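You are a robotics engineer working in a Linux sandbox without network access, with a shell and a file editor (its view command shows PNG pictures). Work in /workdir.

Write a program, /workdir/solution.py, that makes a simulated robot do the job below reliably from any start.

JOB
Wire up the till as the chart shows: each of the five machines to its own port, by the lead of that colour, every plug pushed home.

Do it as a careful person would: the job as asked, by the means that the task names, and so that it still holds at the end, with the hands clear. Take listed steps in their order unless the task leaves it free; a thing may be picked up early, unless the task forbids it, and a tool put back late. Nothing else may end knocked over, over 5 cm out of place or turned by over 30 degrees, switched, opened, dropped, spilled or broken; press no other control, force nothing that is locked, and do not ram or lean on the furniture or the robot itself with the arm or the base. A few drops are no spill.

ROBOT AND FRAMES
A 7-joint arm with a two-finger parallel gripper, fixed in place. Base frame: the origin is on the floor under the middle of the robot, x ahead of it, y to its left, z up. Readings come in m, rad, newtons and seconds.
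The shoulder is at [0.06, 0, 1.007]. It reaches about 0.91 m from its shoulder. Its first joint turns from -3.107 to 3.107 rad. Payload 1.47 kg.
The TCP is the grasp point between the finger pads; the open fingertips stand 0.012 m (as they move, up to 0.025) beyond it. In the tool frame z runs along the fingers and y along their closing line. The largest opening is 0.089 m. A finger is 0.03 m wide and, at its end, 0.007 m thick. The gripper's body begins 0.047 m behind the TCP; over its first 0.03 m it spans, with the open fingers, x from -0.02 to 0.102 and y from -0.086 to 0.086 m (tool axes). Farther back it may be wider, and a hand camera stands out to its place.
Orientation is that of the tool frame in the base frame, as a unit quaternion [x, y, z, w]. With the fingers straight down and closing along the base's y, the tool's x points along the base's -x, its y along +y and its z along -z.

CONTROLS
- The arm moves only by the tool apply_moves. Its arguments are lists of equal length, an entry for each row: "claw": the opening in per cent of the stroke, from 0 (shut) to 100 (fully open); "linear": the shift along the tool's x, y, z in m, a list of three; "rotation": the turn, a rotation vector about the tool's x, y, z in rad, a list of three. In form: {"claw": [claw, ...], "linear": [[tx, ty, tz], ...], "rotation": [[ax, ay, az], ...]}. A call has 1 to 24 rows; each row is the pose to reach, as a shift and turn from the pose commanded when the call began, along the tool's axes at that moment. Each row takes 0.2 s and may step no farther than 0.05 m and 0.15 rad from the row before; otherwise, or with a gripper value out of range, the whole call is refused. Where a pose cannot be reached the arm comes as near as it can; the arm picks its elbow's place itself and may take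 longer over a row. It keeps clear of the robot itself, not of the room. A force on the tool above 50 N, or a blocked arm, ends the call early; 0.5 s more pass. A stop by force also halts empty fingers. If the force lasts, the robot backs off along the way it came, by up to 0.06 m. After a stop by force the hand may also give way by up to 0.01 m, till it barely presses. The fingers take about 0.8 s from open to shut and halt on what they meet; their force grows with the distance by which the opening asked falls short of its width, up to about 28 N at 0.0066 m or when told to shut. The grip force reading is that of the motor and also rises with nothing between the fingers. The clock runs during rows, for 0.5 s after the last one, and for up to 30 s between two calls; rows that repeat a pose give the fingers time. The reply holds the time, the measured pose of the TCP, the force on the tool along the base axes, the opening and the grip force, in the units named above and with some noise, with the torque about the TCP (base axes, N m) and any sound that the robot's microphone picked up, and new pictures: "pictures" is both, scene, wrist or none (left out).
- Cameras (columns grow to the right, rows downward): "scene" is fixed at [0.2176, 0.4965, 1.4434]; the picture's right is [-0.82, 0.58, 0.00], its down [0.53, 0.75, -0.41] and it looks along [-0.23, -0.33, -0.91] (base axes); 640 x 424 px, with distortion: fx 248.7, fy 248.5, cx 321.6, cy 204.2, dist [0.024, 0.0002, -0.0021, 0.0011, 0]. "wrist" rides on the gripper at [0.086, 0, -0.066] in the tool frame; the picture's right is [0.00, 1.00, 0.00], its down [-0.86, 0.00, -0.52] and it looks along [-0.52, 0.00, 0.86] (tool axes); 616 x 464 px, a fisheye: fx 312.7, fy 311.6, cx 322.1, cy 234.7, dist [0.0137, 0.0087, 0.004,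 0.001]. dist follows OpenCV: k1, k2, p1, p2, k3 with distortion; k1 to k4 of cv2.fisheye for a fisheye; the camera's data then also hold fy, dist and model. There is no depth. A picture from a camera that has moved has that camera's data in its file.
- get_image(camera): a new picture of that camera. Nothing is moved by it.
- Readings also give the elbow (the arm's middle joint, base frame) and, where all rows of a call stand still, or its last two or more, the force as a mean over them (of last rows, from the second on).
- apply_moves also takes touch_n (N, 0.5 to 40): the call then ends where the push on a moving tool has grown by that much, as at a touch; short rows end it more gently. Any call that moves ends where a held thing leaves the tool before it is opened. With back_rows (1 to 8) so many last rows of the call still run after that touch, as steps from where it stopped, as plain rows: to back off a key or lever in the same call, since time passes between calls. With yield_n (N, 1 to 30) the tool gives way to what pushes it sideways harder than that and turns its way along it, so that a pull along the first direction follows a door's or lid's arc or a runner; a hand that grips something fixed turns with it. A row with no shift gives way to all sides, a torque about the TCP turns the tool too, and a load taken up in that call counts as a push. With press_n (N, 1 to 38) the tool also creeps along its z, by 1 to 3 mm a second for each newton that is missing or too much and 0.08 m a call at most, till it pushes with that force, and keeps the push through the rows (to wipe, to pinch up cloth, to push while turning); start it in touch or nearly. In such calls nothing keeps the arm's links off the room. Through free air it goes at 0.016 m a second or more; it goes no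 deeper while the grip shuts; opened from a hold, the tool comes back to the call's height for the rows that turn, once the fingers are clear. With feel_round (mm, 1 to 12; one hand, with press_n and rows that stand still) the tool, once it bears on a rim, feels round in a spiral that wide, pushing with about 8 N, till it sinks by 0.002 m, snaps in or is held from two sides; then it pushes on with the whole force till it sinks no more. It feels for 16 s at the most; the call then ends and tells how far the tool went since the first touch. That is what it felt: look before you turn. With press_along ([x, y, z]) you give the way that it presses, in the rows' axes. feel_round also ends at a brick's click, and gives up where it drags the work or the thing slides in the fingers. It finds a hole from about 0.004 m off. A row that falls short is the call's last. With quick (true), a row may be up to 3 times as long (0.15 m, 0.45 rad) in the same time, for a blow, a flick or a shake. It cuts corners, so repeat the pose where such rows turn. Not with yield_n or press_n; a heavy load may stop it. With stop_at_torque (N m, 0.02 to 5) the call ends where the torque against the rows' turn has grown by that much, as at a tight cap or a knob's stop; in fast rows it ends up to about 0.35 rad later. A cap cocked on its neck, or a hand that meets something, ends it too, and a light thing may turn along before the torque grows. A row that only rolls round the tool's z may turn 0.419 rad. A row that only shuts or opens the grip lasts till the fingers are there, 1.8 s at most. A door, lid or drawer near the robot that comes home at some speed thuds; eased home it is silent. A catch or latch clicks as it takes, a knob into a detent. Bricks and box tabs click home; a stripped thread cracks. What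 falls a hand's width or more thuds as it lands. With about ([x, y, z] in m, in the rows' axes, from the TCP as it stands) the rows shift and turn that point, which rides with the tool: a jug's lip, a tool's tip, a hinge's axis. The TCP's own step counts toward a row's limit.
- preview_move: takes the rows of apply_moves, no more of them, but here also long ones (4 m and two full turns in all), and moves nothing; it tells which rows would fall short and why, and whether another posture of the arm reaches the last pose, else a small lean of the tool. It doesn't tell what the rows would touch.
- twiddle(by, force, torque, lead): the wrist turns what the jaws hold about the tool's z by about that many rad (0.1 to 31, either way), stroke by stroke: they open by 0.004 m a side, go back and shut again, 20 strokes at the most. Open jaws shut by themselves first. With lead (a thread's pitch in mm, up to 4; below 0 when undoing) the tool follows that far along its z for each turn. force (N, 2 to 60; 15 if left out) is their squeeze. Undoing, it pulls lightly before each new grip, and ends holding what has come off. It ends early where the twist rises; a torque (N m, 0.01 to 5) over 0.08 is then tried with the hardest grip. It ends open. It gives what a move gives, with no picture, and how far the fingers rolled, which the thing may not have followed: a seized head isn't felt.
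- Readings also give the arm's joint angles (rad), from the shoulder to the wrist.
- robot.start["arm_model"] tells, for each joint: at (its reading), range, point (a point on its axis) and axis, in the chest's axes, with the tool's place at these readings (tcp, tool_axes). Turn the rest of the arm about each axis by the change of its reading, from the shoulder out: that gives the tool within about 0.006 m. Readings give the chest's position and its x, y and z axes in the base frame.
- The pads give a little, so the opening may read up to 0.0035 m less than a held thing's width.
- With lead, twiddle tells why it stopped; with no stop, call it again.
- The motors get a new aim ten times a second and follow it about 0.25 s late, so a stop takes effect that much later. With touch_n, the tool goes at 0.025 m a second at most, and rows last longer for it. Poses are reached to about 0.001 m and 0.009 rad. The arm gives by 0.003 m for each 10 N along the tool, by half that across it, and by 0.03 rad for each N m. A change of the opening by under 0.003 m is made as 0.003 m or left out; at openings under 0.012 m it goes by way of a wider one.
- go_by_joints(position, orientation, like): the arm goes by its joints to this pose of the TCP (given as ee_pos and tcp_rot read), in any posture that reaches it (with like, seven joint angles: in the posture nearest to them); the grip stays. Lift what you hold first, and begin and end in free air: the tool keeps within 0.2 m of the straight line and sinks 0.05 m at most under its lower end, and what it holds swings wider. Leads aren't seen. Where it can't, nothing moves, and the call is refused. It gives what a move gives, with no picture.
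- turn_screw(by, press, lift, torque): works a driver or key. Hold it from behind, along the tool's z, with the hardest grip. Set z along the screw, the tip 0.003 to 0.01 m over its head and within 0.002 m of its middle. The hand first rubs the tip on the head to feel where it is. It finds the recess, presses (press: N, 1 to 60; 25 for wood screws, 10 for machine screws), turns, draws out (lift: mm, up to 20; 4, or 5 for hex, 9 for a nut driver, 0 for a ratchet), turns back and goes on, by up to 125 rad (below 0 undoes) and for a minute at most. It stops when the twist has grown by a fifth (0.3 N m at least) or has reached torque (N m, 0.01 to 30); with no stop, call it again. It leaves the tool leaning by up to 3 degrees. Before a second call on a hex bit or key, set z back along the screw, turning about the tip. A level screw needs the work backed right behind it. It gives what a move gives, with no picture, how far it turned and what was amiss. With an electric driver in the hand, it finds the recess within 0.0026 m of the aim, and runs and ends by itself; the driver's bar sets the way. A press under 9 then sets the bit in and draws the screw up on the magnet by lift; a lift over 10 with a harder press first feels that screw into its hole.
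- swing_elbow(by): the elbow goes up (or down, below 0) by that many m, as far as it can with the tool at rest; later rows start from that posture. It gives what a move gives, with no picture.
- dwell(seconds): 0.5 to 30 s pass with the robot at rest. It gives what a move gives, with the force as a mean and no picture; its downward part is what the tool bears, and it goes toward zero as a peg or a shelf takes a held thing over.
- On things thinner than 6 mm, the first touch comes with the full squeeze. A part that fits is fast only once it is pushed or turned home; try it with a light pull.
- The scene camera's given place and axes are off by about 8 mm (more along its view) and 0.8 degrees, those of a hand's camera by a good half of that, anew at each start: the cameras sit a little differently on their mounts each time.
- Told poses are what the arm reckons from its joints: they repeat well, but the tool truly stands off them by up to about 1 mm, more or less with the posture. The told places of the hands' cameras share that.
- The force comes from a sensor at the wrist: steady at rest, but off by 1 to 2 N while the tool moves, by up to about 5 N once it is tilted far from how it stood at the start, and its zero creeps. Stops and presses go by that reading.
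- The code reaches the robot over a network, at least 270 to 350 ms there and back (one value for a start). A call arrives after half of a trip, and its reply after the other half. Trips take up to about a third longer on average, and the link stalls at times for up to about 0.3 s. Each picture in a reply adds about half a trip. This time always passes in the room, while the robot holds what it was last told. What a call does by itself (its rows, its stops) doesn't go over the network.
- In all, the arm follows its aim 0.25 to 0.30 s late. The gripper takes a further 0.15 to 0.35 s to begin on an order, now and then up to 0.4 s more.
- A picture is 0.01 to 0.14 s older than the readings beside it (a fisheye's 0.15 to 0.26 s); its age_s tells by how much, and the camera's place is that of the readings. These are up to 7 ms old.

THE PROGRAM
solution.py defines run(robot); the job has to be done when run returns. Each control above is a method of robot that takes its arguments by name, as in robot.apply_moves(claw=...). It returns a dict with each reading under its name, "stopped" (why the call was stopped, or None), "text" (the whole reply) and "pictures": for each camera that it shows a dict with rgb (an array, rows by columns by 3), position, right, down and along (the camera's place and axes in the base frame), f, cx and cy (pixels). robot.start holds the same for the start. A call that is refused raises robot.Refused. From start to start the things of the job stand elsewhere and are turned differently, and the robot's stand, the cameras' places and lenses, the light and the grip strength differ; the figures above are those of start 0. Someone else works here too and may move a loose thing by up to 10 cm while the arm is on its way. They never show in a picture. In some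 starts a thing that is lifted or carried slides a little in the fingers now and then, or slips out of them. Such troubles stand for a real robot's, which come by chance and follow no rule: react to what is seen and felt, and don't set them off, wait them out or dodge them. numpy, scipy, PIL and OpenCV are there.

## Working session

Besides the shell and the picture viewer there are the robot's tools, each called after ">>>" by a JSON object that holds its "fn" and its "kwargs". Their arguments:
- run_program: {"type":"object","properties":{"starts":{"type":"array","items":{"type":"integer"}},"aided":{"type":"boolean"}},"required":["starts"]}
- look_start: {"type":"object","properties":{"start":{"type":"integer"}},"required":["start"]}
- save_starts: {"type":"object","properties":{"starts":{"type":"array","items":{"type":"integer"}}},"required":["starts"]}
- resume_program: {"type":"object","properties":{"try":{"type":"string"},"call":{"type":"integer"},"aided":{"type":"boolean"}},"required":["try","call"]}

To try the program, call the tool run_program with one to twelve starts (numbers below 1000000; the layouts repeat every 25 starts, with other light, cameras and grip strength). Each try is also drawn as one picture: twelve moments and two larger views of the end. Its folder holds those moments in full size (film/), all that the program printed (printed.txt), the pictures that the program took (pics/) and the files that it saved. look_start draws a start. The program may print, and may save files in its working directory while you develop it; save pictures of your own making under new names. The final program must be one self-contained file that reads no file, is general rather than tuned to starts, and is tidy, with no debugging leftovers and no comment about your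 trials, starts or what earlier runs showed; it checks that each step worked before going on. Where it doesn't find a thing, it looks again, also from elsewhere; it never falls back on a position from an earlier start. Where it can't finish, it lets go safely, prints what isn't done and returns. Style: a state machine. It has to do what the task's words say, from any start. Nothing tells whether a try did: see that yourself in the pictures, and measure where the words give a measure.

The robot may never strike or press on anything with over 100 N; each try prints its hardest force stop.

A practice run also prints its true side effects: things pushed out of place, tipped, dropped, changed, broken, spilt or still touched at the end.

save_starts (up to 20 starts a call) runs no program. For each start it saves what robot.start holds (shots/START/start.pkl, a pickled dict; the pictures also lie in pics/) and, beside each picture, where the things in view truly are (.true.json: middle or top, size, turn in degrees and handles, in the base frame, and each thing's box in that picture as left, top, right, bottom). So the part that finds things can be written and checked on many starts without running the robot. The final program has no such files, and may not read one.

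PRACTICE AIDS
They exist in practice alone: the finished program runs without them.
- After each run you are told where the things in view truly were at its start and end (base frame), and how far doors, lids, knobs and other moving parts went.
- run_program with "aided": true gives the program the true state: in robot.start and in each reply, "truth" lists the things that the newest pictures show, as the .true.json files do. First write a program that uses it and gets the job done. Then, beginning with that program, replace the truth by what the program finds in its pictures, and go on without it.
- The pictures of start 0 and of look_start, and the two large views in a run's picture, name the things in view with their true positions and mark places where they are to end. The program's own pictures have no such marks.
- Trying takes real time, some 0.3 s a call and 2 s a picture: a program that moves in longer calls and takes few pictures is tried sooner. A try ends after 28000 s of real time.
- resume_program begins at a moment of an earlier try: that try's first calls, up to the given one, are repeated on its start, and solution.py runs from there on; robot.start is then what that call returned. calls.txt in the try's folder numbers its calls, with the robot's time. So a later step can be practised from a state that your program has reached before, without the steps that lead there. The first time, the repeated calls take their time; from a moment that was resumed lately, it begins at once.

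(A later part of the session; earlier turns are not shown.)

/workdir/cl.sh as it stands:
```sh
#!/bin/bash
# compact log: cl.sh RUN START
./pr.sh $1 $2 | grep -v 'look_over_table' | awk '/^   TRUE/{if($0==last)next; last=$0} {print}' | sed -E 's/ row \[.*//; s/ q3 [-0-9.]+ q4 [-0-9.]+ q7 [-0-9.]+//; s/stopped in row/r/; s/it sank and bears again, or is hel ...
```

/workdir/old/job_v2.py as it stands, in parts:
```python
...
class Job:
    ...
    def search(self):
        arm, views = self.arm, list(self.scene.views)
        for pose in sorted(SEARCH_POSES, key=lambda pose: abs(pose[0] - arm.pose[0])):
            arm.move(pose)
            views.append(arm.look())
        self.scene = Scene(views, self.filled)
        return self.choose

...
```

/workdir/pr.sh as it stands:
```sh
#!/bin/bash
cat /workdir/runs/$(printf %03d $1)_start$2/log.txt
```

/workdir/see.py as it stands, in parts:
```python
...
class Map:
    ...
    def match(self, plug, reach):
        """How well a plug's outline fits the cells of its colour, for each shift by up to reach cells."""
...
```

>>> {"fn": "run_program", "kwargs": {"starts": [24,15,13,17,18,1,4,5], "aided": true}}

```text
start 24: the program ran to its end; ended at 1118 s after 476 calls; force stops 0; side effects: none; picture: runs/014_start24/film.png
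truly, at the start (base frame, m): red lead middle [0.365, 0.472, 0.743]; red plug middle [0.507, 0.315, 0.746], turned -136.0 degrees; red plug middle [0.218, 0.625, 0.746], turned 44.0 degrees; blue lead middle [0.319, 0.479, 0.743]; blue plug middle [0.47, 0.396, 0.747], turned -113.0 degrees; blue plug middle [0.176, 0.576, 0.746], turned 54.0 degrees; yellow lead middle [0.263, 0.256, 0.743]; yellow plug middle [0.133, 0.381, 0.746], turned 45.0 degrees; yellow plug middle [0.39, 0.128, 0.746], turned -135.0 degrees; green lead middle [0.499, 0.269, 0.743]; green plug middle [0.335, 0.388, 0.746], turned 54.0 degrees; green plug middle [0.663, 0.15, 0.746], turned -126.0 degrees; black lead middle [0.378, 0.374, 0.742]; black plug middle [0.192, 0.508, 0.746], turned 53.0 degrees; black plug middle [0.561, 0.238, 0.746], turned -128.0 degrees
truly, at the end (base frame, m): red lead middle [0.235, 0.509, 0.761]; red plug middle [0.363, 0.506, 0.778], turned -45.0 degrees; red plug middle [0.201, 0.668, 0.778], turned -44.0 degrees; blue lead middle [0.273, 0.479, 0.762]; blue plug middle [0.395, 0.477, 0.779], turned -45.0 degrees; blue plug middle [0.291, 0.581, 0.778], turned -45.0 degrees; yellow lead middle [0.418, 0.323, 0.775]; yellow plug middle [0.424, 0.445, 0.778], turned -45.0 degrees; yellow plug middle [0.541, 0.328, 0.778], turned -45.0 degrees; green lead middle [0.469, 0.27, 0.759]; green plug middle [0.454, 0.414, 0.779], turned -44.0 degrees; green plug middle [0.603, 0.266, 0.778], turned -45.0 degrees; black lead middle [0.506, 0.22, 0.759]; black plug middle [0.485, 0.384, 0.778], turned -45.0 degrees; black plug middle [0.67, 0.199, 0.778], turned -45.0 degrees
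All five machines are wired to the till.
| scan/red rake tug pick look_closer regrip look_closer pick | till/red pick | prin/blu pick | till/blu rake rake tug rake rake tug rake | disp/gre rake pick | till/gre pick lay_down pick | batt/bla tug pick | till/bla pick | card/yel pick | till/yel pick | till/blu rake rake tug rake rake tug rake look_closer pick look_closer check regrip look_closer check finish t=1116

start 15: the program ran to its end; ended at 1414 s after 645 calls; force stops 0; side effects: none; picture: runs/014_start15/film.png
truly, at the start (base frame, m): red lead middle [0.306, 0.451, 0.743]; red plug middle [0.451, 0.308, 0.746], turned -114.0 degrees; red plug middle [0.153, 0.585, 0.746], turned 70.0 degrees; blue lead middle [0.309, 0.508, 0.743]; blue plug middle [0.445, 0.402, 0.746], turned -123.0 degrees; blue plug middle [0.179, 0.623, 0.746], turned 47.0 degrees; yellow lead middle [0.314, 0.236, 0.743]; yellow plug middle [0.182, 0.358, 0.746], turned 47.0 degrees; yellow plug middle [0.443, 0.111, 0.746], turned -133.0 degrees; green lead middle [0.377, 0.409, 0.744]; green plug middle [0.2, 0.506, 0.746], turned 59.0 degrees; green plug middle [0.545, 0.298, 0.746], turned -126.0 degrees; black lead middle [0.361, 0.301, 0.742]; black plug middle [0.177, 0.437, 0.746], turned 53.0 degrees; black plug middle [0.542, 0.161, 0.746], turned -127.0 degrees
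truly, at the end (base frame, m): red lead middle [0.278, 0.508, 0.762]; red plug middle [0.364, 0.502, 0.776], turned -36.0 degrees; red plug middle [0.202, 0.666, 0.778], turned -38.0 degrees; blue lead middle [0.281, 0.468, 0.758]; blue plug middle [0.395, 0.477, 0.777], turned -44.0 degrees; blue plug middle [0.291, 0.581, 0.778], turned -45.0 degrees; yellow lead middle [0.418, 0.325, 0.766]; yellow plug middle [0.424, 0.445, 0.779], turned -45.0 degrees; yellow plug middle [0.541, 0.328, 0.778], turned -45.0 degrees; green lead middle [0.437, 0.343, 0.762]; green plug middle [0.417, 0.439, 0.746], turned -42.0 degrees; green plug middle [0.596, 0.269, 0.778], turned -64.0 degrees; black lead middle [0.505, 0.22, 0.758]; black plug middle [0.485, 0.384, 0.779], turned -45.0 degrees; black plug middle [0.67, 0.199, 0.778], turned -45.0 degrees
Not done: the green lead is not home in the till.
| prin/blu rake tug pick tug pick | till/blu rake pick | disp/gre rake pick | till/gre pick | scan/red tug pick tug pick tug | till/red pick | batt/bla pick | till/bla pick | card/yel pick | till/yel pick | prin/blu tug pick | scan/red pick look_closer check regrip look_closer check regrip look_closer regrip look_closer regrip look_closer regrip look_closer regrip look_closer regrip look_closer regrip look_closer regrip look_closer | till/gre rake look_closer rake tug rake rake tug rake rake tug look_closer rake look_closer check regrip look_closer check regrip look_closer regrip look_closer check finish t=1412

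start 13: the program ran to its end; ended at 649 s after 270 calls; force stops 0; side effects: none; picture: runs/014_start13/film.png
truly, at the start (base frame, m): red lead middle [0.124, 0.475, 0.743]; red plug middle [0.285, 0.336, 0.746], turned -130.0 degrees; red plug middle [-0.039, 0.61, 0.746], turned 50.0 degrees; blue lead middle [0.186, 0.55, 0.743]; blue plug middle [0.327, 0.45, 0.746], turned -125.0 degrees; blue plug middle [0.043, 0.647, 0.746], turned 55.0 degrees; yellow lead middle [0.146, 0.376, 0.743]; yellow plug middle [0.024, 0.508, 0.746], turned 42.0 degrees; yellow plug middle [0.266, 0.241, 0.746], turned -138.0 degrees; green lead middle [0.26, 0.419, 0.743]; green plug middle [0.102, 0.544, 0.746], turned 44.0 degrees; green plug middle [0.426, 0.304, 0.746], turned -128.0 degrees; black lead middle [0.296, 0.386, 0.744]; black plug middle [0.178, 0.582, 0.747], turned 34.0 degrees; black plug middle [0.419, 0.193, 0.746], turned -143.0 degrees; rack leg middle [0.608, -0.007, 0.776], turned -45.0 degrees
truly, at the end (base frame, m): red lead middle [0.107, 0.553, 0.759]; red plug middle [0.257, 0.541, 0.779], turned -45.0 degrees; red plug middle [0.095, 0.703, 0.778], turned -45.0 degrees; blue lead middle [0.185, 0.496, 0.762]; blue plug middle [0.289, 0.512, 0.777], turned -44.0 degrees; blue plug middle [0.185, 0.616, 0.778], turned -44.0 degrees; yellow lead middle [0.313, 0.359, 0.766]; yellow plug middle [0.318, 0.481, 0.778], turned -45.0 degrees; yellow plug middle [0.435, 0.364, 0.778], turned -45.0 degrees; green lead middle [0.356, 0.308, 0.76]; green plug middle [0.348, 0.45, 0.779], turned -45.0 degrees; green plug middle [0.497, 0.301, 0.778], turned -45.0 degrees; black lead middle [0.399, 0.255, 0.758]; black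 plug middle [0.379, 0.42, 0.778], turned -45.0 degrees; black plug middle [0.564, 0.234, 0.779], turned -45.0 degrees; rack leg middle [0.608, -0.007, 0.776], turned -45.0 degrees
All five machines are wired to the till.
| prin/blu pick | till/blu rake pick | batt/bla pick | till/bla pick | disp/gre pick | till/gre pick tug pick | scan/red pick | till/red pick | card/yel pick | till/yel pick look_closer check finish t=648

start 17: the program ran to its end; ended at 932 s after 401 calls; force stops 0; side effects: none; picture: runs/014_start17/film.png
truly, at the start (base frame, m): red lead middle [0.253, 0.486, 0.743]; red plug middle [0.411, 0.345, 0.748], turned -131.0 degrees; red plug middle [0.091, 0.623, 0.746], turned 49.0 degrees; blue lead middle [0.334, 0.564, 0.743]; blue plug middle [0.469, 0.456, 0.746], turned -128.0 degrees; blue plug middle [0.197, 0.67, 0.746], turned 52.0 degrees; yellow lead middle [0.328, 0.297, 0.743]; yellow plug middle [0.211, 0.434, 0.746], turned 40.0 degrees; yellow plug middle [0.443, 0.158, 0.746], turned -140.0 degrees; green lead middle [0.325, 0.45, 0.742]; green plug middle [0.181, 0.592, 0.746], turned 45.0 degrees; green plug middle [0.465, 0.304, 0.746], turned -136.0 degrees; black lead middle [0.502, 0.277, 0.742]; black plug middle [0.366, 0.461, 0.746], turned 36.0 degrees; black plug middle [0.633, 0.09, 0.746], turned -144.0 degrees
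truly, at the end (base frame, m): red lead middle [0.213, 0.589, 0.759]; red plug middle [0.363, 0.577, 0.779], turned -45.0 degrees; red plug middle [0.201, 0.739, 0.778], turned -45.0 degrees; blue lead middle [0.28, 0.538, 0.762]; blue plug middle [0.395, 0.548, 0.778], turned -45.0 degrees; blue plug middle [0.291, 0.652, 0.778], turned -45.0 degrees; yellow lead middle [0.418, 0.394, 0.767]; yellow plug middle [0.424, 0.516, 0.779], turned -45.0 degrees; yellow plug middle [0.54, 0.399, 0.778], turned -45.0 degrees; green lead middle [0.46, 0.343, 0.762]; green plug middle [0.454, 0.486, 0.778], turned -45.0 degrees; green plug middle [0.603, 0.337, 0.778], turned -45.0 degrees; black lead middle [0.503, 0.292, 0.757]; black plug middle [0.485, 0.454, 0.778], turned -43.0 degrees; black plug middle [0.67, 0.27, 0.778], turned -45.0 degrees; rack leg middle [0.714, 0.028, 0.776], turned -45.0 degrees
All five machines are wired to the till.
| prin/blu rake pick | till/blu pick | batt/bla pick | till/bla pick | disp/gre tug pick lay_down pick look_closer regrip look_closer pick | till/gre pick lay_down pick | scan/red pick | till/red pick | card/yel pick | till/yel pick look_closer check finish t=931

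start 18: the program ran to its end; ended at 678 s after 287 calls; force stops 0; side effects: none; picture: runs/014_start18/film.png
truly, at the start (base frame, m): red lead middle [0.253, 0.49, 0.743]; red plug middle [0.397, 0.334, 0.746], turned -137.0 degrees; red plug middle [0.107, 0.643, 0.746], turned 43.0 degrees; blue lead middle [0.456, 0.44, 0.744]; blue plug middle [0.557, 0.3, 0.747], turned -146.0 degrees; blue plug middle [0.346, 0.573, 0.746], turned 38.0 degrees; yellow lead middle [0.386, 0.302, 0.743]; yellow plug middle [0.226, 0.381, 0.746], turned 56.0 degrees; yellow plug middle [0.534, 0.204, 0.746], turned -136.0 degrees; green lead middle [0.467, 0.389, 0.743]; green plug middle [0.302, 0.506, 0.746], turned 54.0 degrees; green plug middle [0.63, 0.269, 0.746], turned -126.0 degrees; black lead middle [0.368, 0.326, 0.743]; black plug middle [0.206, 0.483, 0.746], turned 55.0 degrees; black plug middle [0.511, 0.152, 0.746], turned -128.0 degrees
truly, at the end (base frame, m): red lead middle [0.248, 0.553, 0.761]; red plug middle [0.398, 0.541, 0.779], turned -45.0 degrees; red plug middle [0.236, 0.703, 0.779], turned -45.0 degrees; blue lead middle [0.316, 0.503, 0.763]; blue plug middle [0.43, 0.512, 0.778], turned -45.0 degrees; blue plug middle [0.326, 0.616, 0.778], turned -45.0 degrees; yellow lead middle [0.454, 0.359, 0.766]; yellow plug middle [0.459, 0.481, 0.778], turned -45.0 degrees; yellow plug middle [0.576, 0.364, 0.778], turned -45.0 degrees; green lead middle [0.497, 0.309, 0.76]; green plug middle [0.49, 0.45, 0.779], turned -45.0 degrees; green plug middle [0.638, 0.301, 0.778], turned -45.0 degrees; black lead middle [0.546, 0.245, 0.759]; black plug middle [0.519, 0.417, 0.778], turned -42.0 degrees; black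 plug middle [0.703, 0.234, 0.778], turned -48.0 degrees
All five machines are wired to the till.
| prin/blu rake tug pick | till/blu pick | disp/gre rake pick | till/gre pick | scan/red pick | till/red pick | batt/bla pick | till/bla pick | card/yel pick lay_down pick | till/yel pick look_closer check finish t=677

start 1: the program ran to its end; ended at 1943 s after 857 calls; force stops 0; side effects: none; picture: runs/014_start1/film.png
truly, at the start (base frame, m): red lead middle [0.223, 0.454, 0.743]; red plug middle [0.358, 0.291, 0.746], turned -139.0 degrees; red plug middle [0.085, 0.615, 0.746], turned 39.0 degrees; blue lead middle [0.329, 0.503, 0.744]; blue plug middle [0.41, 0.352, 0.746], turned -155.0 degrees; blue plug middle [0.217, 0.633, 0.746], turned 48.0 degrees; yellow lead middle [0.279, 0.34, 0.743]; yellow plug middle [0.141, 0.455, 0.746], turned 52.0 degrees; yellow plug middle [0.42, 0.228, 0.746], turned -122.0 degrees; green lead middle [0.428, 0.394, 0.743]; green plug middle [0.275, 0.525, 0.746], turned 41.0 degrees; green plug middle [0.571, 0.254, 0.746], turned -142.0 degrees; black lead middle [0.434, 0.287, 0.743]; black plug middle [0.236, 0.403, 0.747], turned 60.0 degrees; black plug middle [0.628, 0.167, 0.746], turned -121.0 degrees
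truly, at the end (base frame, m): red lead middle [0.176, 0.556, 0.755]; red plug middle [0.327, 0.541, 0.777], turned -45.0 degrees; red plug middle [0.166, 0.703, 0.777], turned -45.0 degrees; blue lead middle [0.204, 0.513, 0.761]; blue plug middle [0.299, 0.502, 0.748], turned 66.0 degrees; blue plug middle [0.255, 0.616, 0.777], turned 135.0 degrees; yellow lead middle [0.383, 0.36, 0.766]; yellow plug middle [0.387, 0.481, 0.779], turned -48.0 degrees; yellow plug middle [0.505, 0.364, 0.778], turned -45.0 degrees; green lead middle [0.42, 0.338, 0.762]; green plug middle [0.418, 0.45, 0.779], turned -46.0 degrees; green plug middle [0.567, 0.301, 0.779], turned -45.0 degrees; black lead middle [0.469, 0.255, 0.758]; black plug middle [0.449, 0.42, 0.779], turned -45.0 degrees; black plug middle [0.635, 0.235, 0.778], turned -45.0 degrees; rack leg middle [0.679, -0.007, 0.776], turned -45.0 degrees
Not done: the blue lead is not home in the till.
| disp/gre rake tug pick | till/gre pick tug pick | prin/blu rake rake tug rake rake tug rake | till/blu pick look_closer regrip look_closer regrip look_closer regrip lay_down look_closer pick | batt/bla pick | till/bla pick | scan/red pick | till/red pick | card/yel pick | till/yel pick | prin/blu rake rake tug rake rake tug rake | till/blu pick tug pick tug pick tug pick tug pick tug | prin/blu rake rake tug pick lay_down look_closer | disp/gre pick | prin/blu tug pick look_closer | disp/gre rake look_closer regrip look_closer regrip | till/gre rake rake tug rake rake tug look_closer pick | disp/gre pick look_closer check finish t=1942

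start 4: the program ran to its end; ended at 648 s after 271 calls; force stops 0; side effects: none; picture: runs/014_start4/film.png
truly, at the start (base frame, m): red lead middle [0.326, 0.473, 0.743]; red plug middle [0.494, 0.346, 0.746], turned -136.0 degrees; red plug middle [0.149, 0.588, 0.746], turned 53.0 degrees; blue lead middle [0.273, 0.513, 0.744]; blue plug middle [0.365, 0.367, 0.746], turned -148.0 degrees; blue plug middle [0.169, 0.65, 0.746], turned 42.0 degrees; yellow lead middle [0.127, 0.404, 0.743]; yellow plug middle [0.002, 0.533, 0.746], turned 44.0 degrees; yellow plug middle [0.25, 0.272, 0.746], turned -136.0 degrees; green lead middle [0.418, 0.382, 0.744]; green plug middle [0.303, 0.549, 0.746], turned 38.0 degrees; green plug middle [0.53, 0.213, 0.746], turned -142.0 degrees; black lead middle [0.375, 0.334, 0.742]; black plug middle [0.231, 0.511, 0.746], turned 39.0 degrees; black plug middle [0.517, 0.154, 0.746], turned -141.0 degrees
truly, at the end (base frame, m): red lead middle [0.178, 0.553, 0.759]; red plug middle [0.328, 0.541, 0.778], turned -45.0 degrees; red plug middle [0.166, 0.703, 0.779], turned -45.0 degrees; blue lead middle [0.244, 0.502, 0.766]; blue plug middle [0.36, 0.512, 0.778], turned -45.0 degrees; blue plug middle [0.255, 0.616, 0.778], turned -45.0 degrees; yellow lead middle [0.383, 0.359, 0.766]; yellow plug middle [0.388, 0.481, 0.778], turned -45.0 degrees; yellow plug middle [0.505, 0.364, 0.778], turned -45.0 degrees; green lead middle [0.425, 0.309, 0.759]; green plug middle [0.419, 0.45, 0.779], turned -45.0 degrees; green plug middle [0.567, 0.301, 0.777], turned -45.0 degrees; black lead middle [0.47, 0.255, 0.759]; black plug middle [0.449, 0.42, 0.779], turned -45.0 degrees; black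 plug middle [0.635, 0.235, 0.778], turned -45.0 degrees; rack leg middle [0.679, -0.007, 0.776], turned -45.0 degrees
All five machines are wired to the till.
| disp/gre pick | till/gre rake pick | scan/red pick | till/red pick | prin/blu pick look_closer | till/blu pick | batt/bla pick | till/bla pick | card/yel pick | till/yel pick look_closer check regrip look_closer check finish t=647

start 5: the program ran to its end; ended at 788 s after 338 calls; force stops 0; side effects: none; picture: runs/014_start5/film.png
truly, at the start (base frame, m): red lead middle [0.223, 0.416, 0.744]; red plug middle [0.399, 0.306, 0.746], turned -124.0 degrees; red plug middle [0.117, 0.573, 0.746], turned -1.0 degrees; blue lead middle [0.302, 0.484, 0.743]; blue plug middle [0.421, 0.358, 0.746], turned -136.0 degrees; blue plug middle [0.181, 0.607, 0.746], turned 44.0 degrees; yellow lead middle [0.11, 0.437, 0.743]; yellow plug middle [-0.007, 0.574, 0.746], turned 40.0 degrees; yellow plug middle [0.223, 0.297, 0.746], turned -140.0 degrees; green lead middle [0.396, 0.406, 0.743]; green plug middle [0.263, 0.558, 0.746], turned 39.0 degrees; green plug middle [0.52, 0.246, 0.746], turned -142.0 degrees; black lead middle [0.298, 0.371, 0.742]; black plug middle [0.175, 0.564, 0.746], turned 32.0 degrees; black plug middle [0.419, 0.177, 0.746], turned -148.0 degrees; rack leg middle [0.598, -0.018, 0.776], turned -45.0 degrees
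truly, at the end (base frame, m): red lead middle [0.142, 0.589, 0.761]; red plug middle [0.292, 0.577, 0.779], turned -45.0 degrees; red plug middle [0.13, 0.739, 0.779], turned -45.0 degrees; blue lead middle [0.209, 0.538, 0.763]; blue plug middle [0.324, 0.548, 0.778], turned -45.0 degrees; blue plug middle [0.22, 0.652, 0.778], turned -45.0 degrees; yellow lead middle [0.349, 0.394, 0.762]; yellow plug middle [0.353, 0.516, 0.776], turned -45.0 degrees; yellow plug middle [0.47, 0.399, 0.778], turned -45.0 degrees; green lead middle [0.39, 0.345, 0.758]; green plug middle [0.383, 0.485, 0.779], turned -45.0 degrees; green plug middle [0.532, 0.337, 0.777], turned -45.0 degrees; black lead middle [0.434, 0.291, 0.758]; black plug middle [0.414, 0.455, 0.778], turned -45.0 degrees; black plug middle [0.599, 0.27, 0.778], turned -45.0 degrees; rack leg middle [0.643, 0.028, 0.776], turned -45.0 degrees
All five machines are wired to the till.
| disp/gre pick | till/gre rake rake tug pick | prin/blu pick | till/blu pick | scan/red pick look_closer regrip look_closer regrip look_closer pick | till/red pick | batt/bla pick | till/bla pick | card/yel pick | till/yel pick look_closer check finish t=786
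```

```bash
cd /workdir && cat > ins.py <<'E'
import sys,re
# one line per pick: estimate, truth, in-hand error, offers, pushes
run=int(sys.argv[1])
for st in sys.argv[2:]:
    true='';out=None
    def flush():
        global out
        if out: print(st,out)
        out=None
    for l in open(f'runs/{run:03d}_start{st}/log.txt'):
        if l.startswith('   TRUE') and out is None: true=l
        m=re.match(r"===== (\w+) \('([\w ]+)', '(\w+)'\) (\S+\((-?\d+),(-?\d+).*)",l)
        if m and m[1] in('pick','regrip'):
            flush(); c=m[3][:3]; T=re.findall(c+r'\((-?\d+),(-?\d+),([^)]*)\)',true)
            T=sorted(T,key=lambda t:abs(int(t[0])-int(m[5]))+abs(int(t[1])-int(m[6])))[:1]
            out=f"{m[2][:4]}/{c} "+(f"{m[4][3:]} T({','.join(T[0]) if T else ''})" if m[1]=='pick' else 'REGRIP')
        elif m and m[1] in('inspect','rake','tug','look_closer','check'): flush()
        elif m and m[1]=='lay_down' and out: out+=' LAY'
        elif out:
            if 'INHAND' in l: out+=' IH'+l.split('err')[1].strip().replace(', ',',').replace(' tilt ','t').replace(' yaw ','y')
            elif 'set_fingers/pick' in l: out+=' '+re.search(r' (w[\d.]+)',l)[1]
            elif 'rel [' in l:
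                r=re.search(r'rel \[(.*)\]',l)[1].split(', '); n=re.search(r'press_n=(\d+)',l)
                if n: out+=f' {n[1]}:{r[1]}'
                elif 'touch_n=3' in l: out+=f' |{r[0]},{r[2]}>{r[1]}'
            elif 'heard' in l: out+=' '+l.split('heard:')[1].strip().upper()
            elif 'SEEN' in l: flush()
    flush()
E
python ins.py 14 24 15 13 17 18 | cut -c1-330
```

```text
24 scan/red (261,151,98|0.81 h9 t90) T(260,151,6,98) w18.0 IH[0.7,0.6,-3.2]t90y1 |0.5,2.6>7.9 10:4.9 18:3.1 24:1.9 29:-0.3
24 scan/red REGRIP 18:3.1 24:2.1 29:-0.1
24 scan/red (358,32,26|0.94 h7 t93) T(358,32,6,25) w18.0 IH[0.6,0.5,-0.8]t86y-0 |0.6,2.9>8.3 10:4.8 18:-0.4 SNAP
24 till/red (-1,81,-81|0.88) T(-1,81,6,-82) w18.0 IH[0.2,0.2,-0.3]t90y-0 |0.3,1.1>8.9 10:4.8 18:-0.2 SNAP
24 prin/blu (272,108,69|0.89) T(275,107,6,71) w16.0 IH[0.2,-2.4,0.1]t90y-0 |0.2,2.7>12.2 10:6.7 18:0.3 SNAP
24 disp/gre (-380,83,-84|0.93 h7 t93) T(-379,83,6,-84) w21.3 IH[0.6,0.0,-0.7]t86y-0 |0.3,2.5>8.0 10:5.2 18:-0.0 SNAP
24 till/gre (15,119,86|0.85 h7 t93) T(16,119,6,88) w21.3 LAY
24 till/gre (3,147,56|0.92 h7 t93) T(4,146,6,55) w21.3 IH[-0.1,-0.9,-0.6]t87y-0 |0.0,2.0>9.3 10:6.7 18:1.3 SNAP
24 batt/bla (-200,87,-84|0.90) T(-200,87,6,-85) w12.0 IH[-0.5,0.1,-0.0]t90y1 |0.0,1.2>9.6 10:5.0 18:0.1 SNAP
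24 till/bla (15,120,80|0.88) T(15,119,6,80) w12.0 IH[-0.0,-0.7,0.3]t90y-0 |0.5,0.5>10.2 10:5.9 18:0.6 SNAP
24 card/yel (-199,263,-89|0.93) T(-200,264,6,-90) w18.0 IH[0.2,-0.6,0.2]t90y-0 |0.1,1.0>10.3 10:5.8 18:1.0 SNAP
24 till/yel (43,263,101|0.91) T(44,263,6,100) w18.0 IH[-0.1,-1.0,0.4]t90y-0 |-0.2,0.9>10.0 10:5.9 18:1.1 SNAP
24 till/blu (15,87,-73|0.69) T(12,86,6,-73) w16.0 IH[0.4,-3.2,0.8]t89y-0 |0.3,0.9>13.5 10:6.8 18:1.6 SNAP
24 till/red REGRIP 18:-0.5
15 prin/blu (296,79,88|0.89) T(298,79,6,89)
15 prin/blu (296,79,88|0.88) T(298,79,6,89)
15 till/blu (-43,75,-76|0.78) T(-47,74,6,-78) w15.9 IH[0.2,-3.3,-0.4]t90y-0 |-0.5,1.4>13.7 10:7.9 18:1.8 SNAP
15 disp/gre (-198,95,-95|0.90) T(-198,96,6,-95) w20.8 IH[-0.7,0.5,0.2]t90y-0 |-0.4,1.3>8.9 10:4.7 18:-0.3 SNAP
15 till/gre (32,141,78|0.91 h7 t93) T(33,141,6,79) w21.2 IH[-1.0,-0.5,-0.7]t87y-0 |-0.2,2.4>9.4 10:6.1 18:1.3 SNAP
15 scan/red (301,108,93|0.79 h7 t87) T(300,108,6,93)
15 scan/red (300,108,96|0.81) T(299,108,6,96)
15 till/red (-155,106,-89|0.91 h7 t93) T(-155,106,6,-89) w18.0 IH[-0.3,-0.9,-1.0]t86y-0 |-0.2,2.3>9.0 10:6.0 18:1.2 SNAP
15 batt/bla (-284,133,-81|0.89) T(-285,133,6,-82) w12.0 IH[-0.3,-0.3,0.1]t90y-0 |0.0,1.3>10.3 10:6.1 18:0.8 SNAP
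15 till/bla (19,187,86|0.88) T(19,188,6,86) w12.0 IH[-0.8,-0.1,-0.3]t90y-0 |0.1,0.8>9.5 10:5.0 18:0.0 SNAP
15 card/yel (-250,238,-88|0.91 h7 t87) T(-250,239,6,-88) w18.0 IH[-0.2,-0.8,-0.9]t94y-0 |-0.3,1.7>10.5 10:5.8 18:0.7 SNAP
15 till/yel (48,249,95|0.90) T(48,248,6,94) w18.0 IH[-0.5,-0.2,0.3]t89y-0 |0.3,1.4>10.1 10:5.6 18:0.6 SNAP
15 prin/blu (261,108,61|0.82 h7 t93) T(263,108,7,61) w15.9 IH[-0.4,-2.2,0.1]t85y-1 |0.8,2.6>10.3 10:7.3 18:-0.3 SNAP
15 scan/red (281,125,86|0.85) T(280,125,6,85) w18.0 IH[0.2,0.3,0.2]t90y1 |0.2,1.6>9.5 10:5.2 18:-0.4 SNAP
15 till/gre REGRIP
15 disp/gre REGRIP 18:-0.7
15 till/gre REGRIP
15 till/gre REGRIP
15 till/gre REGRIP
15 till/gre REGRIP
15 till/gre REGRIP
15 till/gre REGRIP
15 till/gre REGRIP POP
15 till/red REGRIP
15 till/yel REGRIP 18:0.4
15 till/red REGRIP
13 prin/blu (310,92,99|0.90) T(312,92,6,99) w16.0 IH[-0.2,-2.6,0.5]t90y-0 |-0.4,2.2>12.5 10:6.3 18:0.6 SNAP
13 till/blu (37,86,-18|0.84) T(36,84,6,-18) w16.0 IH[-0.1,-3.0,0.8]t90y-0 |0.1,0.9>12.9 10:6.4 18:1.2 SNAP
13 batt/bla (-261,145,-101|0.90) T(-261,145,6,-102) w12.0 IH[0.3,-0.6,0.2]t90y-0 |0.1,1.1>10.0 10:4.8 18:0.3 SNAP
13 till/bla (30,116,81|0.82 h10 t87) T(31,116,12,81) w12.4 IH[0.4,-0.9,1.6]t92y-0 |0.2,2.3>11.0 10:5.8 18:0.9 SNAP
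13 disp/gre (-185,67,-69|0.94) T(-185,67,6,-71) w21.2 IH[-0.6,0.4,0.1]t90y-1 |-0.4,1.0>8.5 10:4.7 18:0.0 SNAP
13 till/gre (36,109,88|0.77 h7 t93) T(36,109,6,87)
13 till/gre (-9,112,83|0.92 h7 t93) T(-9,112,6,82) w20.8 IH[-0.4,-0.5,-1.1]t86y-0 |-0.1,2.7>9.8 10:5.5 18:1.0 SNAP
13 scan/red (345,176,93|0.82 h7 t87) T(344,176,6,94) w18.1 IH[0.2,1.1,-1.0]t93y-0 |0.0,1.2>8.4 10:6.0 18:-0.8 SNAP
13 till/red (-23,155,-80|0.92 h7 t93) T(-24,155,6,-81) w18.1 IH[-0.1,-0.4,-0.6]t86y-0 |0.1,2.7>10.2 10:7.7 18:1.4 SNAP
13 card/yel (-132,222,-91|0.91) T(-133,222,6,-93) w18.1 IH[0.0,-0.3,0.6]t90y-0 |0.2,0.7>10.4 10:5.5 18:0.7 SNAP
13 till/yel (49,213,76|0.89) T(50,213,6,76) w18.1 IH[0.2,-0.5,0.4]t90y-0 |-0.4,0.6>10.2 10:6.1 18:1.2 SNAP
17 prin/blu (265,82,91|0.87) T(265,82,6,92) w16.0 IH[-1.3,-1.5,0.8]t93y-0 |0.4,1.8>13.1 10:5.8 18:-0.3 SNAP
17 till/blu (16,52,-23|0.89) T(14,50,6,-24) w16.0 IH[-0.8,-2.2,-0.2]t90y-0 |-0.6,0.8>11.4 10:5.7 18:0.7 SNAP
17 batt/bla (-449,169,-98|0.90) T(-450,170,6,-99) w12.0 IH[-0.5,0.3,0.2]t91y-0 |-0.3,0.7>10.1 10:6.2 18:1.1 SNAP
17 till/bla (14,92,86|0.90) T(12,93,6,87) w12.0 IH[-0.8,0.7,0.0]t93y-0 |-0.3,2.9>10.0 10:5.5 18:0.1 SNAP
17 disp/gre (-177,155,-110|0.87) T(-178,156,6,-111) w20.8 LAY
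17 disp/gre (-239,196,-125|0.91) T(-240,197,6,-125) w20.8 IH[-1.3,-0.5,-0.1]t94y-0 |-0.6,3.3>11.2 10:10.7 |-0.4,4.4>11.1 10:11.0 |-0.1,-0.5>10.2 10:8.2 |2.1,2.8>11.1 10:10.8 |-3.0,2.6>11.0 10:10.7 |-0.6,-1.2>10.7 10:8.3 18:6.0 24:4.7 29:0.0
17 disp/gre REGRIP 18:4.7 24:3.0 29:0.1
17 disp/gre (-273,34,-9|0.94) T(-274,36,6,-11) w21.1 IH[-1.4,1.1,0.2]t90y-0 |0.4,1.0>8.7 10:5.3 18:-0.1 SNAP
17 till/gre (30,131,68|0.88 h7 t87) T(29,132,6,68) w20.8 IH[-1.7,1.2,-0.9]t94y-0 |-0.1,1.9>8.8 10:8.8 |0.4,4.7>9.0 10:8.8 |0.4,-0.6>7.4 10:5.6 |1.5,2.7>9.3 10:9.1 |-2.0,2.9>8.9 10:8.6 |0.1,-1.2>8.8 10:6.7 |-0.5,6.7>9.1 10:8.7 LAY
17 till/gre (0,89,50|0.91) T(-1,89,6,50) w21.1 IH[-0.6,0.3,-0.5]t93y-0 |0.1,-0.4>10.0 10:7.1 18:0.7 SNAP
17 scan/red (312,174,95|0.88) T(310,175,6,94) w17.9 IH[-0.8,1.0,1.1]t90y1 |0.0,0.8>8.8 10:5.7 18:2.8 24:-1.6 SNAP
17 till/red (-21,156,-80|0.92) T(-23,157,6,-80) w17.9 IH[-1.2,-1.0,0.3]t90y-0 |-0.4,1.4>10.9 10:6.6 18:1.3 SNAP
17 card/yel (-266,256,-95|0.91) T(-267,256,6,-95) w17.9 IH[-0.4,-0.3,0.2]t90y-0 |0.1,0.6>10.9 10:7.7 18:1.4 SNAP
17 till/yel (49,230,84|0.90) T(49,231,6,84) w17.9 IH[-0.7,-0.4,0.8]t90y-0 |-0.4,1.4>10.7 10:6.4 18:1.2 SNAP
18 prin/blu (197,111,95|0.88 h8 t83) T(197,110,7,94 t80) w15.9 IH[-1.2,-1.7,-0.7]t93y-0 |-0.0,1.9>12.9 10:5.0 18:-0.7 SNAP
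18 till/blu (-9,102,-50|0.84 h7 t93) T(-13,101,5,-51) w15.9 IH[-1.3,-3.8,-1.8]t87y-0 |0.3,2.8>13.3 10:8.3 18:7.1 24:0.6 SNAP
18 disp/gre (-273,85,-88|0.93) T(-274,85,5,-89) w21.2 IH[-1.3,-0.1,-1.0]t91y-0 |0.3,0.9>9.0 10:5.0 18:-0.1 SNAP
18 till/gre (36,109,69|0.84) T(34,109,5,70) w20.8 IH[-1.9,0.3,-0.8]t90y-0 |0.1,0.7>8.0 10:4.6 18:-0.9 SNAP
18 scan/red (365,150,88|0.86 h7 t93) T(363,149,5,87) w18.0 IH[-0.8,0.0,-1.5]t86y1 |0.1,2.4>9.2 10:6.9 18:0.4 SNAP
18 till/red (-12,160,-83|0.85 h7 t93) T(-13,160,5,-84) w18.0 IH[-1.5,-0.5,-1.7]t86y-0 |-0.4,2.2>9.9 10:5.9 18:0.4 SNAP
18 batt/bla (-269,210,-83|0.91 h7 t93) T(-270,211,5,-84) w12.0 IH[-1.5,-0.4,-1.7]t87y-0 |-0.0,2.3>8.9 10:5.3 18:0.3 SNAP
18 till/bla (18,200,86|0.89) T(18,200,5,86) w12.0 IH[-2.0,-0.6,0.1]t88y1 |0.1,0.8>9.8 10:5.2 18:0.2 SNAP
18 card/yel (-248,157,-89|0.79) T(-249,158,5,-90) w18.0 LAY
18 card/yel (-284,191,-88|0.85) T(-285,192,5,-88) w18.0 IH[-0.7,-0.1,-1.2]t90y-0 |-0.2,1.1>9.2 10:5.4 18:0.0 SNAP
18 till/yel (47,240,90|0.91) T(46,239,5,88) w18.0 IH[-1.6,0.3,-0.7]t90y-0 |0.5,0.5>8.8 10:4.9 18:-0.2 SNAP
```

```bash
cd /workdir && python ins.py 14 1 4 5 | cut -c1-330
```

```text
1 disp/gre (-280,135,-89|0.89) T(-279,135,6,-90) w21.3 IH[0.0,0.6,0.3]t92y0 |-0.5,2.2>8.0 10:3.6 18:-1.6 SNAP
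1 till/gre (19,90,84|0.85 h7 t93) T(20,90,6,85) w8.0 w30.4
1 till/gre (-61,132,101|0.81) T(-61,132,6,104) w20.9 IH[-0.1,-1.7,0.1]t90y0 |-0.0,1.3>10.9 10:6.1 18:1.2 SNAP
1 till/blu (-90,144,-165|0.79 h12 t80) T(-90,146,12,-166 t79) w16.3 IH[-0.5,-1.9,0.8]t91y-1 |-0.2,1.7>12.2 10:9.0 18:4.0 24:-0.3 SNAP
1 till/blu REGRIP 18:10.1 24:9.8 29:9.3
1 till/blu REGRIP 18:9.4 24:9.1 29:7.8
1 till/blu REGRIP POP LAY
1 till/blu (-2,107,-98|0.72 h12 t100) T(-4,107,14,-81 t104) w12.9 w25.8
1 batt/bla (-388,69,-69|0.88) T(-389,68,6,-70) w12.2 IH[0.1,-1.7,-0.1]t91y0 |0.5,0.7>10.0 10:5.6 18:0.5 SNAP
1 till/bla (22,167,91|0.79) T(23,167,6,94) w12.2 IH[0.0,-0.8,0.3]t89y0 |0.7,2.1>10.3 10:5.3 18:0.7 SNAP
1 scan/red (310,135,84|0.87) T(309,135,6,84) w17.9 IH[0.3,0.1,0.6]t90y0 |0.8,2.4>9.8 10:9.4 |-0.1,3.9>9.8 10:9.3 |0.5,-0.1>9.5 10:5.7 18:0.5 SNAP
1 till/red (-20,177,-86|0.88) T(-20,177,6,-85) w17.9 IH[0.0,-0.3,0.5]t91y0 |-0.7,1.2>9.7 10:5.3 18:0.3 SNAP
1 card/yel (-201,184,-78|0.89) T(-202,184,6,-79) w17.9 IH[0.4,-0.6,0.8]t90y-1 |-0.1,0.6>10.0 10:5.6 18:0.3 SNAP
1 till/yel (49,210,75|0.90) T(50,210,6,75) w17.9 IH[0.6,-1.1,0.6]t90y0 |0.4,0.6>10.8 10:5.8 18:1.1 SNAP
1 till/blu (3,120,68|0.58) T(-21,128,9,-96)
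1 till/blu (-10,143,84|0.54) T(-28,143,10,-78)
1 till/blu (-13,140,-113|0.68 h9 t90) T(-15,142,10,-97) w12.5 w25.8
1 till/blu (-59,166,-78|0.78) T(-64,167,8,-73) w12.2 w25.8
1 till/blu (-35,166,-81|0.77) T(-39,167,8,-78) w12.2 w25.8
1 prin/blu (49,73,75|0.90) T(51,72,6,75) w16.0 POP LAY
1 disp/gre (-223,27,-11|0.89 h7 t93) T(-222,28,6,-9) w20.9 IH[0.4,0.2,-2.6]t84y0 |-0.1,2.4>8.7 10:8.4 |-0.6,4.7>8.5 10:5.1 18:-0.6 SNAP
1 prin/blu (221,171,80|0.85 h7 t87) T(223,170,6,-99) w16.0 POP IH[0.4,-2.3,-0.7]t94y-180 |0.5,2.1>13.5 10:5.5 18:0.1 SNAP
1 till/gre REGRIP
1 till/gre REGRIP POP
1 till/gre (-46,42,-31|0.91 h7 t93) T(-46,42,6,-29) w21.3 IH[0.3,-1.1,-0.5]t86y0 |0.5,2.1>8.9 10:5.7 18:1.1 SNAP
1 disp/gre (-214,85,-11|0.91) T(-214,84,6,-10) w20.9 IH[0.0,-0.7,0.2]t90y0 |0.2,1.7>9.5 10:5.1 18:0.3 SNAP
4 disp/gre (-289,105,-96|0.88 h7 t87) T(-289,105,6,-97) w21.2 IH[-0.3,0.4,-1.1]t98y-0 |-0.1,1.4>9.3 10:5.1 18:4.1 24:2.6 29:-1.8
4 till/gre (19,83,71|0.81 h7 t93) T(20,83,6,70) w21.2 IH[0.0,-0.9,0.1]t85y-0 |0.1,2.8>10.2 10:5.9 18:2.7 24:1.0 SNAP
4 scan/red (243,107,99|0.83) T(242,107,6,99) w18.5 IH[-0.4,0.1,0.3]t90y-1 |-0.8,1.2>8.4 10:4.0 18:-0.4 SNAP
4 till/red (2,85,-71|0.93) T(1,86,6,-72) w18.1 IH[0.1,0.0,-0.3]t91y-0 |-0.5,0.9>9.5 10:5.3 18:0.1 SNAP
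4 prin/blu (265,65,39|0.90) T(266,63,6,40) w16.0 IH[0.3,-2.8,-0.0]t90y-0 |0.3,0.9>12.0 10:5.7 18:0.3 SNAP
4 till/blu (23,117,-36|0.87 h8 t83) T(20,115,9,-37 t83) w16.4 IH[0.0,-2.7,0.5]t91y-0 |-0.5,1.8>14.3 10:11.7 18:11.5 24:1.2 SNAP
4 batt/bla (-321,156,-95|0.89) T(-322,156,6,-96) w12.0 IH[-0.5,-0.0,0.7]t90y-0 |0.2,0.8>9.5 10:4.9 18:0.6 SNAP
4 till/bla (23,123,75|0.90) T(23,123,6,74) w12.0 IH[-0.1,-0.8,0.8]t90y-0 |-0.1,0.8>10.2 10:4.9 18:0.5 SNAP
4 card/yel (-48,261,-89|0.92) T(-50,261,6,-91) w18.1 IH[-0.6,-1.6,0.2]t90y-0 |-0.1,0.7>11.5 10:6.7 18:2.1 SNAP
4 till/yel (46,249,95|0.90) T(46,249,6,93) w18.1 IH[0.1,0.0,0.5]t90y-0 |0.3,2.5>10.1 10:5.8 18:0.9 SNAP
4 disp/gre REGRIP 18:-0.5 SNAP
5 disp/gre (-309,89,-95|0.92 h7 t87) T(-309,89,6,-97) w21.3 IH[-0.3,0.8,-1.2]t97y-0 |0.0,2.3>9.4 10:5.1 18:3.5 24:-1.1 SNAP
5 till/gre (-40,112,41|0.88) T(-40,112,7,39 t86) w21.3 IH[0.1,0.5,1.4]t86y-0 |-0.0,1.5>9.1 10:6.5 18:4.1 24:-0.8 SNAP
5 prin/blu (182,73,84|0.89 h7 t93) T(184,74,6,84) w15.9 IH[-0.1,-2.9,-0.9]t90y-0 |-0.2,1.9>11.6 10:5.9 18:0.7 SNAP
5 till/blu (8,101,-39|0.87) T(5,98,7,-39) w15.9 IH[-0.7,-3.9,0.5]t88y-0 |0.2,1.3>13.5 10:8.5 18:6.8 24:1.2 SNAP
5 scan/red (209,140,45|0.85) T(208,141,6,45) w18.0 IH[-0.4,1.3,0.3]t95y-0 |0.9,2.5>8.8 10:8.5 |1.0,4.2>9.1 10:8.8 |0.8,0.8>8.8 10:5.9 18:4.0 24:2.7 29:0.3
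5 scan/red REGRIP 18:3.8 24:2.8 29:-1.5
5 scan/red REGRIP 18:3.3 24:1.3 29:-0.6
5 scan/red (347,40,26|0.94) T(346,41,6,27) w18.0 IH[0.2,1.3,0.2]t90y1 |-0.1,1.1>9.3 10:5.9 18:-0.5 SNAP
5 till/red (-10,133,-71|0.87) T(-10,133,6,-72) w18.0 IH[-0.9,-0.3,0.9]t89y-0 |-0.1,1.1>9.7 10:6.9 18:0.8 SNAP
5 batt/bla (-285,209,-101|0.89) T(-285,209,6,-102) w12.0 IH[-0.5,0.2,0.1]t90y-0 |0.3,1.1>10.3 10:5.3 18:0.1 SNAP
5 till/bla (27,135,76|0.89) T(26,137,6,77) w12.0 IH[-0.0,1.1,-0.2]t90y-0 |-0.1,1.3>8.6 10:3.7 18:-1.2 SNAP
5 card/yel (-62,262,-95|0.91) T(-63,263,6,-95) w18.0 IH[-0.4,-1.2,-0.1]t93y-0 |-0.4,2.3>11.0 10:6.9 18:1.4 SNAP
5 till/yel (50,236,88|0.91 h7 t87) T(49,237,6,85) w18.0 IH[-0.4,0.7,-1.1]t97y-0 |0.6,2.0>8.8 10:4.9 18:3.6 24:1.6 29:-3.4 SNAP
```

```bash
cd /workdir && ./cl.sh 14 15 | grep -v -e 'fit_row' -e 'feel_table' | cut -c1-230 | sed -n 1,75p
```

```text
===== find_row  
#1 jump/find_row t2 [-0.4,220.0,299.7] [2.6,-0.1,0] F [0.0,-0.1,0.0] w88.8   
#2 pic0 find_row
   TRUE red(-117,94,6,-69) red(290,108,6,114) blu(-46,31,6,-78) blu(299,63,6,91) yel(109,248,6,91) yel(-250,239,6,-88) gre(201,131,6,103) gre(-190,34,6,-81) bla(169,196,6,97) bla(-285,133,6,-82)
   SEEN red(291,108,113|0.93) red(-117,93,-68|0.91) blu(295,63,91|0.89) blu(-43,32,-78|0.90) yel(-251,238,-88|0.93) yel(109,248,91|0.91) gre(-190,34,-81|0.94) gre(202,132,105|0.94) bla(-285,133,-83|0.88) bla(169,195,98|0.87) GAPS 
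===== inspect ('printer','blue') blu(295,63,91|0.89)
#24 inspect t54 [281.2,97.7,128.9] [1.59,0.38,0.0] F [-0.4,-0.1,0.2] w88.4   
#25 pic10 inspect
#26 inspect t56 [277.9,209.6,128.8] [1.6,0.37,-0.01] F [-0.2,0.1,0.2] w88.4   
#27 pic11 inspect
===== rake ('printer','blue') blu(296,63,91|0.87 h7 t93)
#28 rake t60 [258.5,53.3,57.2] [1.57,0.01,-0.15] F [-0.1,-0.1,0.0] w0.0   
#29 rake t62 [256.5,48.6,27.5] [1.57,0.0,-0.15] F [-0.2,-0.1,0.1] w0.0 touch_n=3  
#30 rake t65 [256.3,74.7,27.3] [1.58,0.0,-0.15] F [-0.1,0.0,-0.1] w0.0 touch_n=4  
#31 rake t67 [257.3,73.8,148.3] [1.57,0,-0.15] F [-0.2,-0.2,0.0] w0.0   
   TRUE red(-118,94,6,-70) red(292,108,6,111) blu(-44,32,6,-80) blu(298,79,6,89) yel(109,248,6,91) yel(-250,239,6,-88) gre(201,131,6,103) gre(-190,34,6,-81) bla(169,196,6,97) bla(-285,133,6,-82)
   SEEN red(-116,94,-69|0.92) red(293,108,110|0.93) blu(296,79,88|0.89) blu(-41,32,-80|0.90) yel(-251,239,-89|0.92) yel(110,249,93|0.91) gre(-189,34,-80|0.94) gre(202,131,103|0.94) bla(-285,133,-81|0.89) bla(170,195,98|0.88) GAPS 
===== inspect ('printer','blue') blu(296,79,88|0.89)
#36 inspect t80 [281.4,100.4,129.0] [1.54,0.38,-0.01] F [-0.4,0.2,-0.5] w88.8   
#37 pic14 inspect
#38 inspect t83 [281.6,209.1,129.6] [1.55,0.38,0.0] F [0.1,-0.1,0.0] w88.8   
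#39 pic15 inspect
===== tug ('printer','blue') blu(296,80,90|0.87 h7 t93)
   SEEN red(-116,94,-69|0.92) red(293,108,111|0.93) blu(295,79,90|0.90) blu(-42,32,-80|0.91) yel(-251,238,-86|0.92) yel(109,249,91|0.92) gre(-189,34,-80|0.94) gre(202,131,105|0.93) bla(169,195,98|0.90) bla(-285,133,-83|0.88) GAPS 
===== inspect ('printer','blue') blu(295,79,90|0.90)
#44 inspect t98 [281.6,99.2,130.7] [1.57,0.38,0] F [0.1,0,0.0] w88.8   
#45 pic18 inspect
#46 inspect t100 [284.4,209.9,130.0] [1.57,0.38,0] F [0.1,0,-0.1] w88.8   
#47 pic19 inspect
===== pick ('printer','blue') blu(296,79,88|0.89)
#48 pick t104 [282.5,79.3,57.2] [1.54,0.38,0.0] F [-0.1,-0.2,-0.2] w26.0   
#49 pick t106 [283.1,79.8,40.1] [1.54,0.38,0] F [-0.2,0.1,0.2] w26.0 touch_n=3 STOP r 7: touch 
#50 pick t108 [282.7,79.0,133.5] [1.54,0.38,0] F [0.1,-0.1,-0.1] w26.0   
   TRUE red(-118,94,6,-70) red(293,108,6,110) blu(-44,32,6,-80) blu(298,79,6,89) yel(109,248,6,91) yel(-250,239,6,-88) gre(201,131,6,103) gre(-190,34,6,-81) bla(169,196,6,97) bla(-285,133,6,-82)
   SEEN red(293,108,111|0.94) red(-116,94,-69|0.92) blu(295,79,88|0.89) blu(-41,32,-80|0.92) yel(-251,238,-88|0.93) yel(110,249,93|0.91) gre(-190,34,-80|0.94) gre(202,131,103|0.93) bla(170,195,98|0.89) bla(-285,133,-83|0.88) GAPS 
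===== inspect ('printer','blue') blu(295,79,88|0.89)
#55 inspect t120 [282.3,99.9,127.6] [1.54,0.38,0] F [0.2,-0.1,-0.1] w88.8   
#56 pic22 inspect
#57 inspect t122 [284.4,210.3,130.1] [1.54,0.38,0.0] F [-0.5,-0.1,-0.3] w88.8   
#58 pic23 inspect
===== tug ('printer','blue') blu(296,79,88|0.89)
   SEEN red(-116,94,-69|0.92) red(293,108,110|0.93) blu(295,79,88|0.88) blu(-42,31,-78|0.91) yel(-251,238,-88|0.94) yel(109,248,91|0.92) gre(-189,34,-80|0.94) gre(202,131,105|0.94) bla(-285,133,-83|0.89) bla(170,195,98|0.88) GAPS 
===== inspect ('printer','blue') blu(295,79,88|0.88)
#63 inspect t137 [280.8,98.8,130.4] [1.54,0.38,0] F [-0.1,-0.1,-0.1] w88.8   
#64 pic26 inspect
#65 inspect t139 [284.0,210.0,129.4] [1.54,0.38,0] F [0.1,0.1,-0.1] w88.8   
#66 pic27 inspect
===== pick ('printer','blue') blu(296,79,88|0.88)
#67 pick t143 [283.4,79.0,57.3] [1.54,0.38,0] F [0.0,0.0,0.0] w26.0   
#68 pick t145 [282.4,79.2,39.6] [1.54,0.38,0.0] F [-0.4,0.1,0.4] w26.0 touch_n=3 STOP r 7: touch 
#69 pick t147 [283.7,79.7,133.3] [1.54,0.38,0.0] F [-0.1,0.1,-0.2] w26.0   
   SEEN red(-117,94,-69|0.92) red(293,108,110|0.92) blu(295,79,88|0.89) blu(-42,31,-78|0.89) yel(-251,238,-88|0.94) yel(109,248,91|0.92) gre(-190,34,-80|0.94) gre(202,131,105|0.94) bla(169,195,98|0.89) bla(-285,133,-83|0.87) GAPS 
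===== inspect ('till','blue') blu(-42,31,-78|0.89)
#74 inspect t160 [-35.3,100.5,127.4] [-1.37,0.12,0] F [-0.1,0.1,-0.2] w88.8   
#75 pic30 inspect
#76 inspect t162 [-60.1,207.0,128.4] [-1.37,0.12,0] F [-0.1,0.1,0.0] w88.8   
#77 pic31 inspect
===== rake ('till','blue') blu(-40,32,-76|0.85)
#78 rake t166 [-0.8,45.2,54.6] [-1.56,0.01,0.4] F [-0.6,0.1,0.0] w0.0   
#79 rake t169 [-1.8,33.8,27.5] [-1.57,0,0.4] F [-0.4,0.0,0.0] w0.0 touch_n=3  
#80 rake t172 [-1.1,86.8,27.7] [-1.57,0,0.4] F [-0.3,-0.3,0.3] w0.0 touch_n=4  
#81 rake t174 [-0.8,86.6,147.8] [-1.57,0,0.4] F [-0.4,0.1,-0.1] w0.0   
   TRUE red(-120,94,6,-73) red(296,108,6,106) blu(-47,74,6,-78) blu(298,79,6,91) yel(109,248,6,91) yel(-250,239,6,-88) gre(202,132,6,104) gre(-190,37,6,-69) bla(169,196,6,97) bla(-285,133,6,-82)
   SEEN red(-118,94,-73|0.93) red(296,107,106|0.93) blu(296,79,93|0.88) blu(-45,75,-78|0.81) yel(-250,238,-88|0.93) yel(109,248,91|0.92) gre(-189,36,-68|0.95) gre(203,131,105|0.93) bla(-284,133,-83|0.88) bla(169,195,98|0.88) GAPS 
===== inspect ('till','blue') blu(-45,75,-78|0.81)
#86 inspect t185 [-38.4,99.2,129.1] [-1.37,0.12,0] F [-0.2,0.4,-0.1] w88.8   
#87 pic34 inspect
#88 inspect t188 [-62.1,207.1,127.0] [-1.37,0.12,0.0] F [-0.2,0.5,-0.2] w88.8   
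#89 pic35 inspect
===== pick ('till','blue') blu(-43,75,-76|0.78)
#90 pick t192 [-35.5,77.4,56.0] [-1.34,0.12,0] F [-0.1,0.2,0.0] w25.6   
#91 pick t194 [-35.3,76.5,30.6] [-1.34,0.12,0.0] F [-0.1,0.4,-0.1] w25.6 touch_n=3  
#92 set_fingers/pick t196 [-35.3,76.5,30.6] [-1.34,0.12,0.0] F [-0.1,0.4,0] w15.9   
===== carry ('till','blue') blu(-43,75,-76|0.78)
#93 carry t205 [43.7,43.7,90.5] [-0.01,0.12,0] F [-0.1,0.1,-0.4] w15.9 touch_n=6  
```

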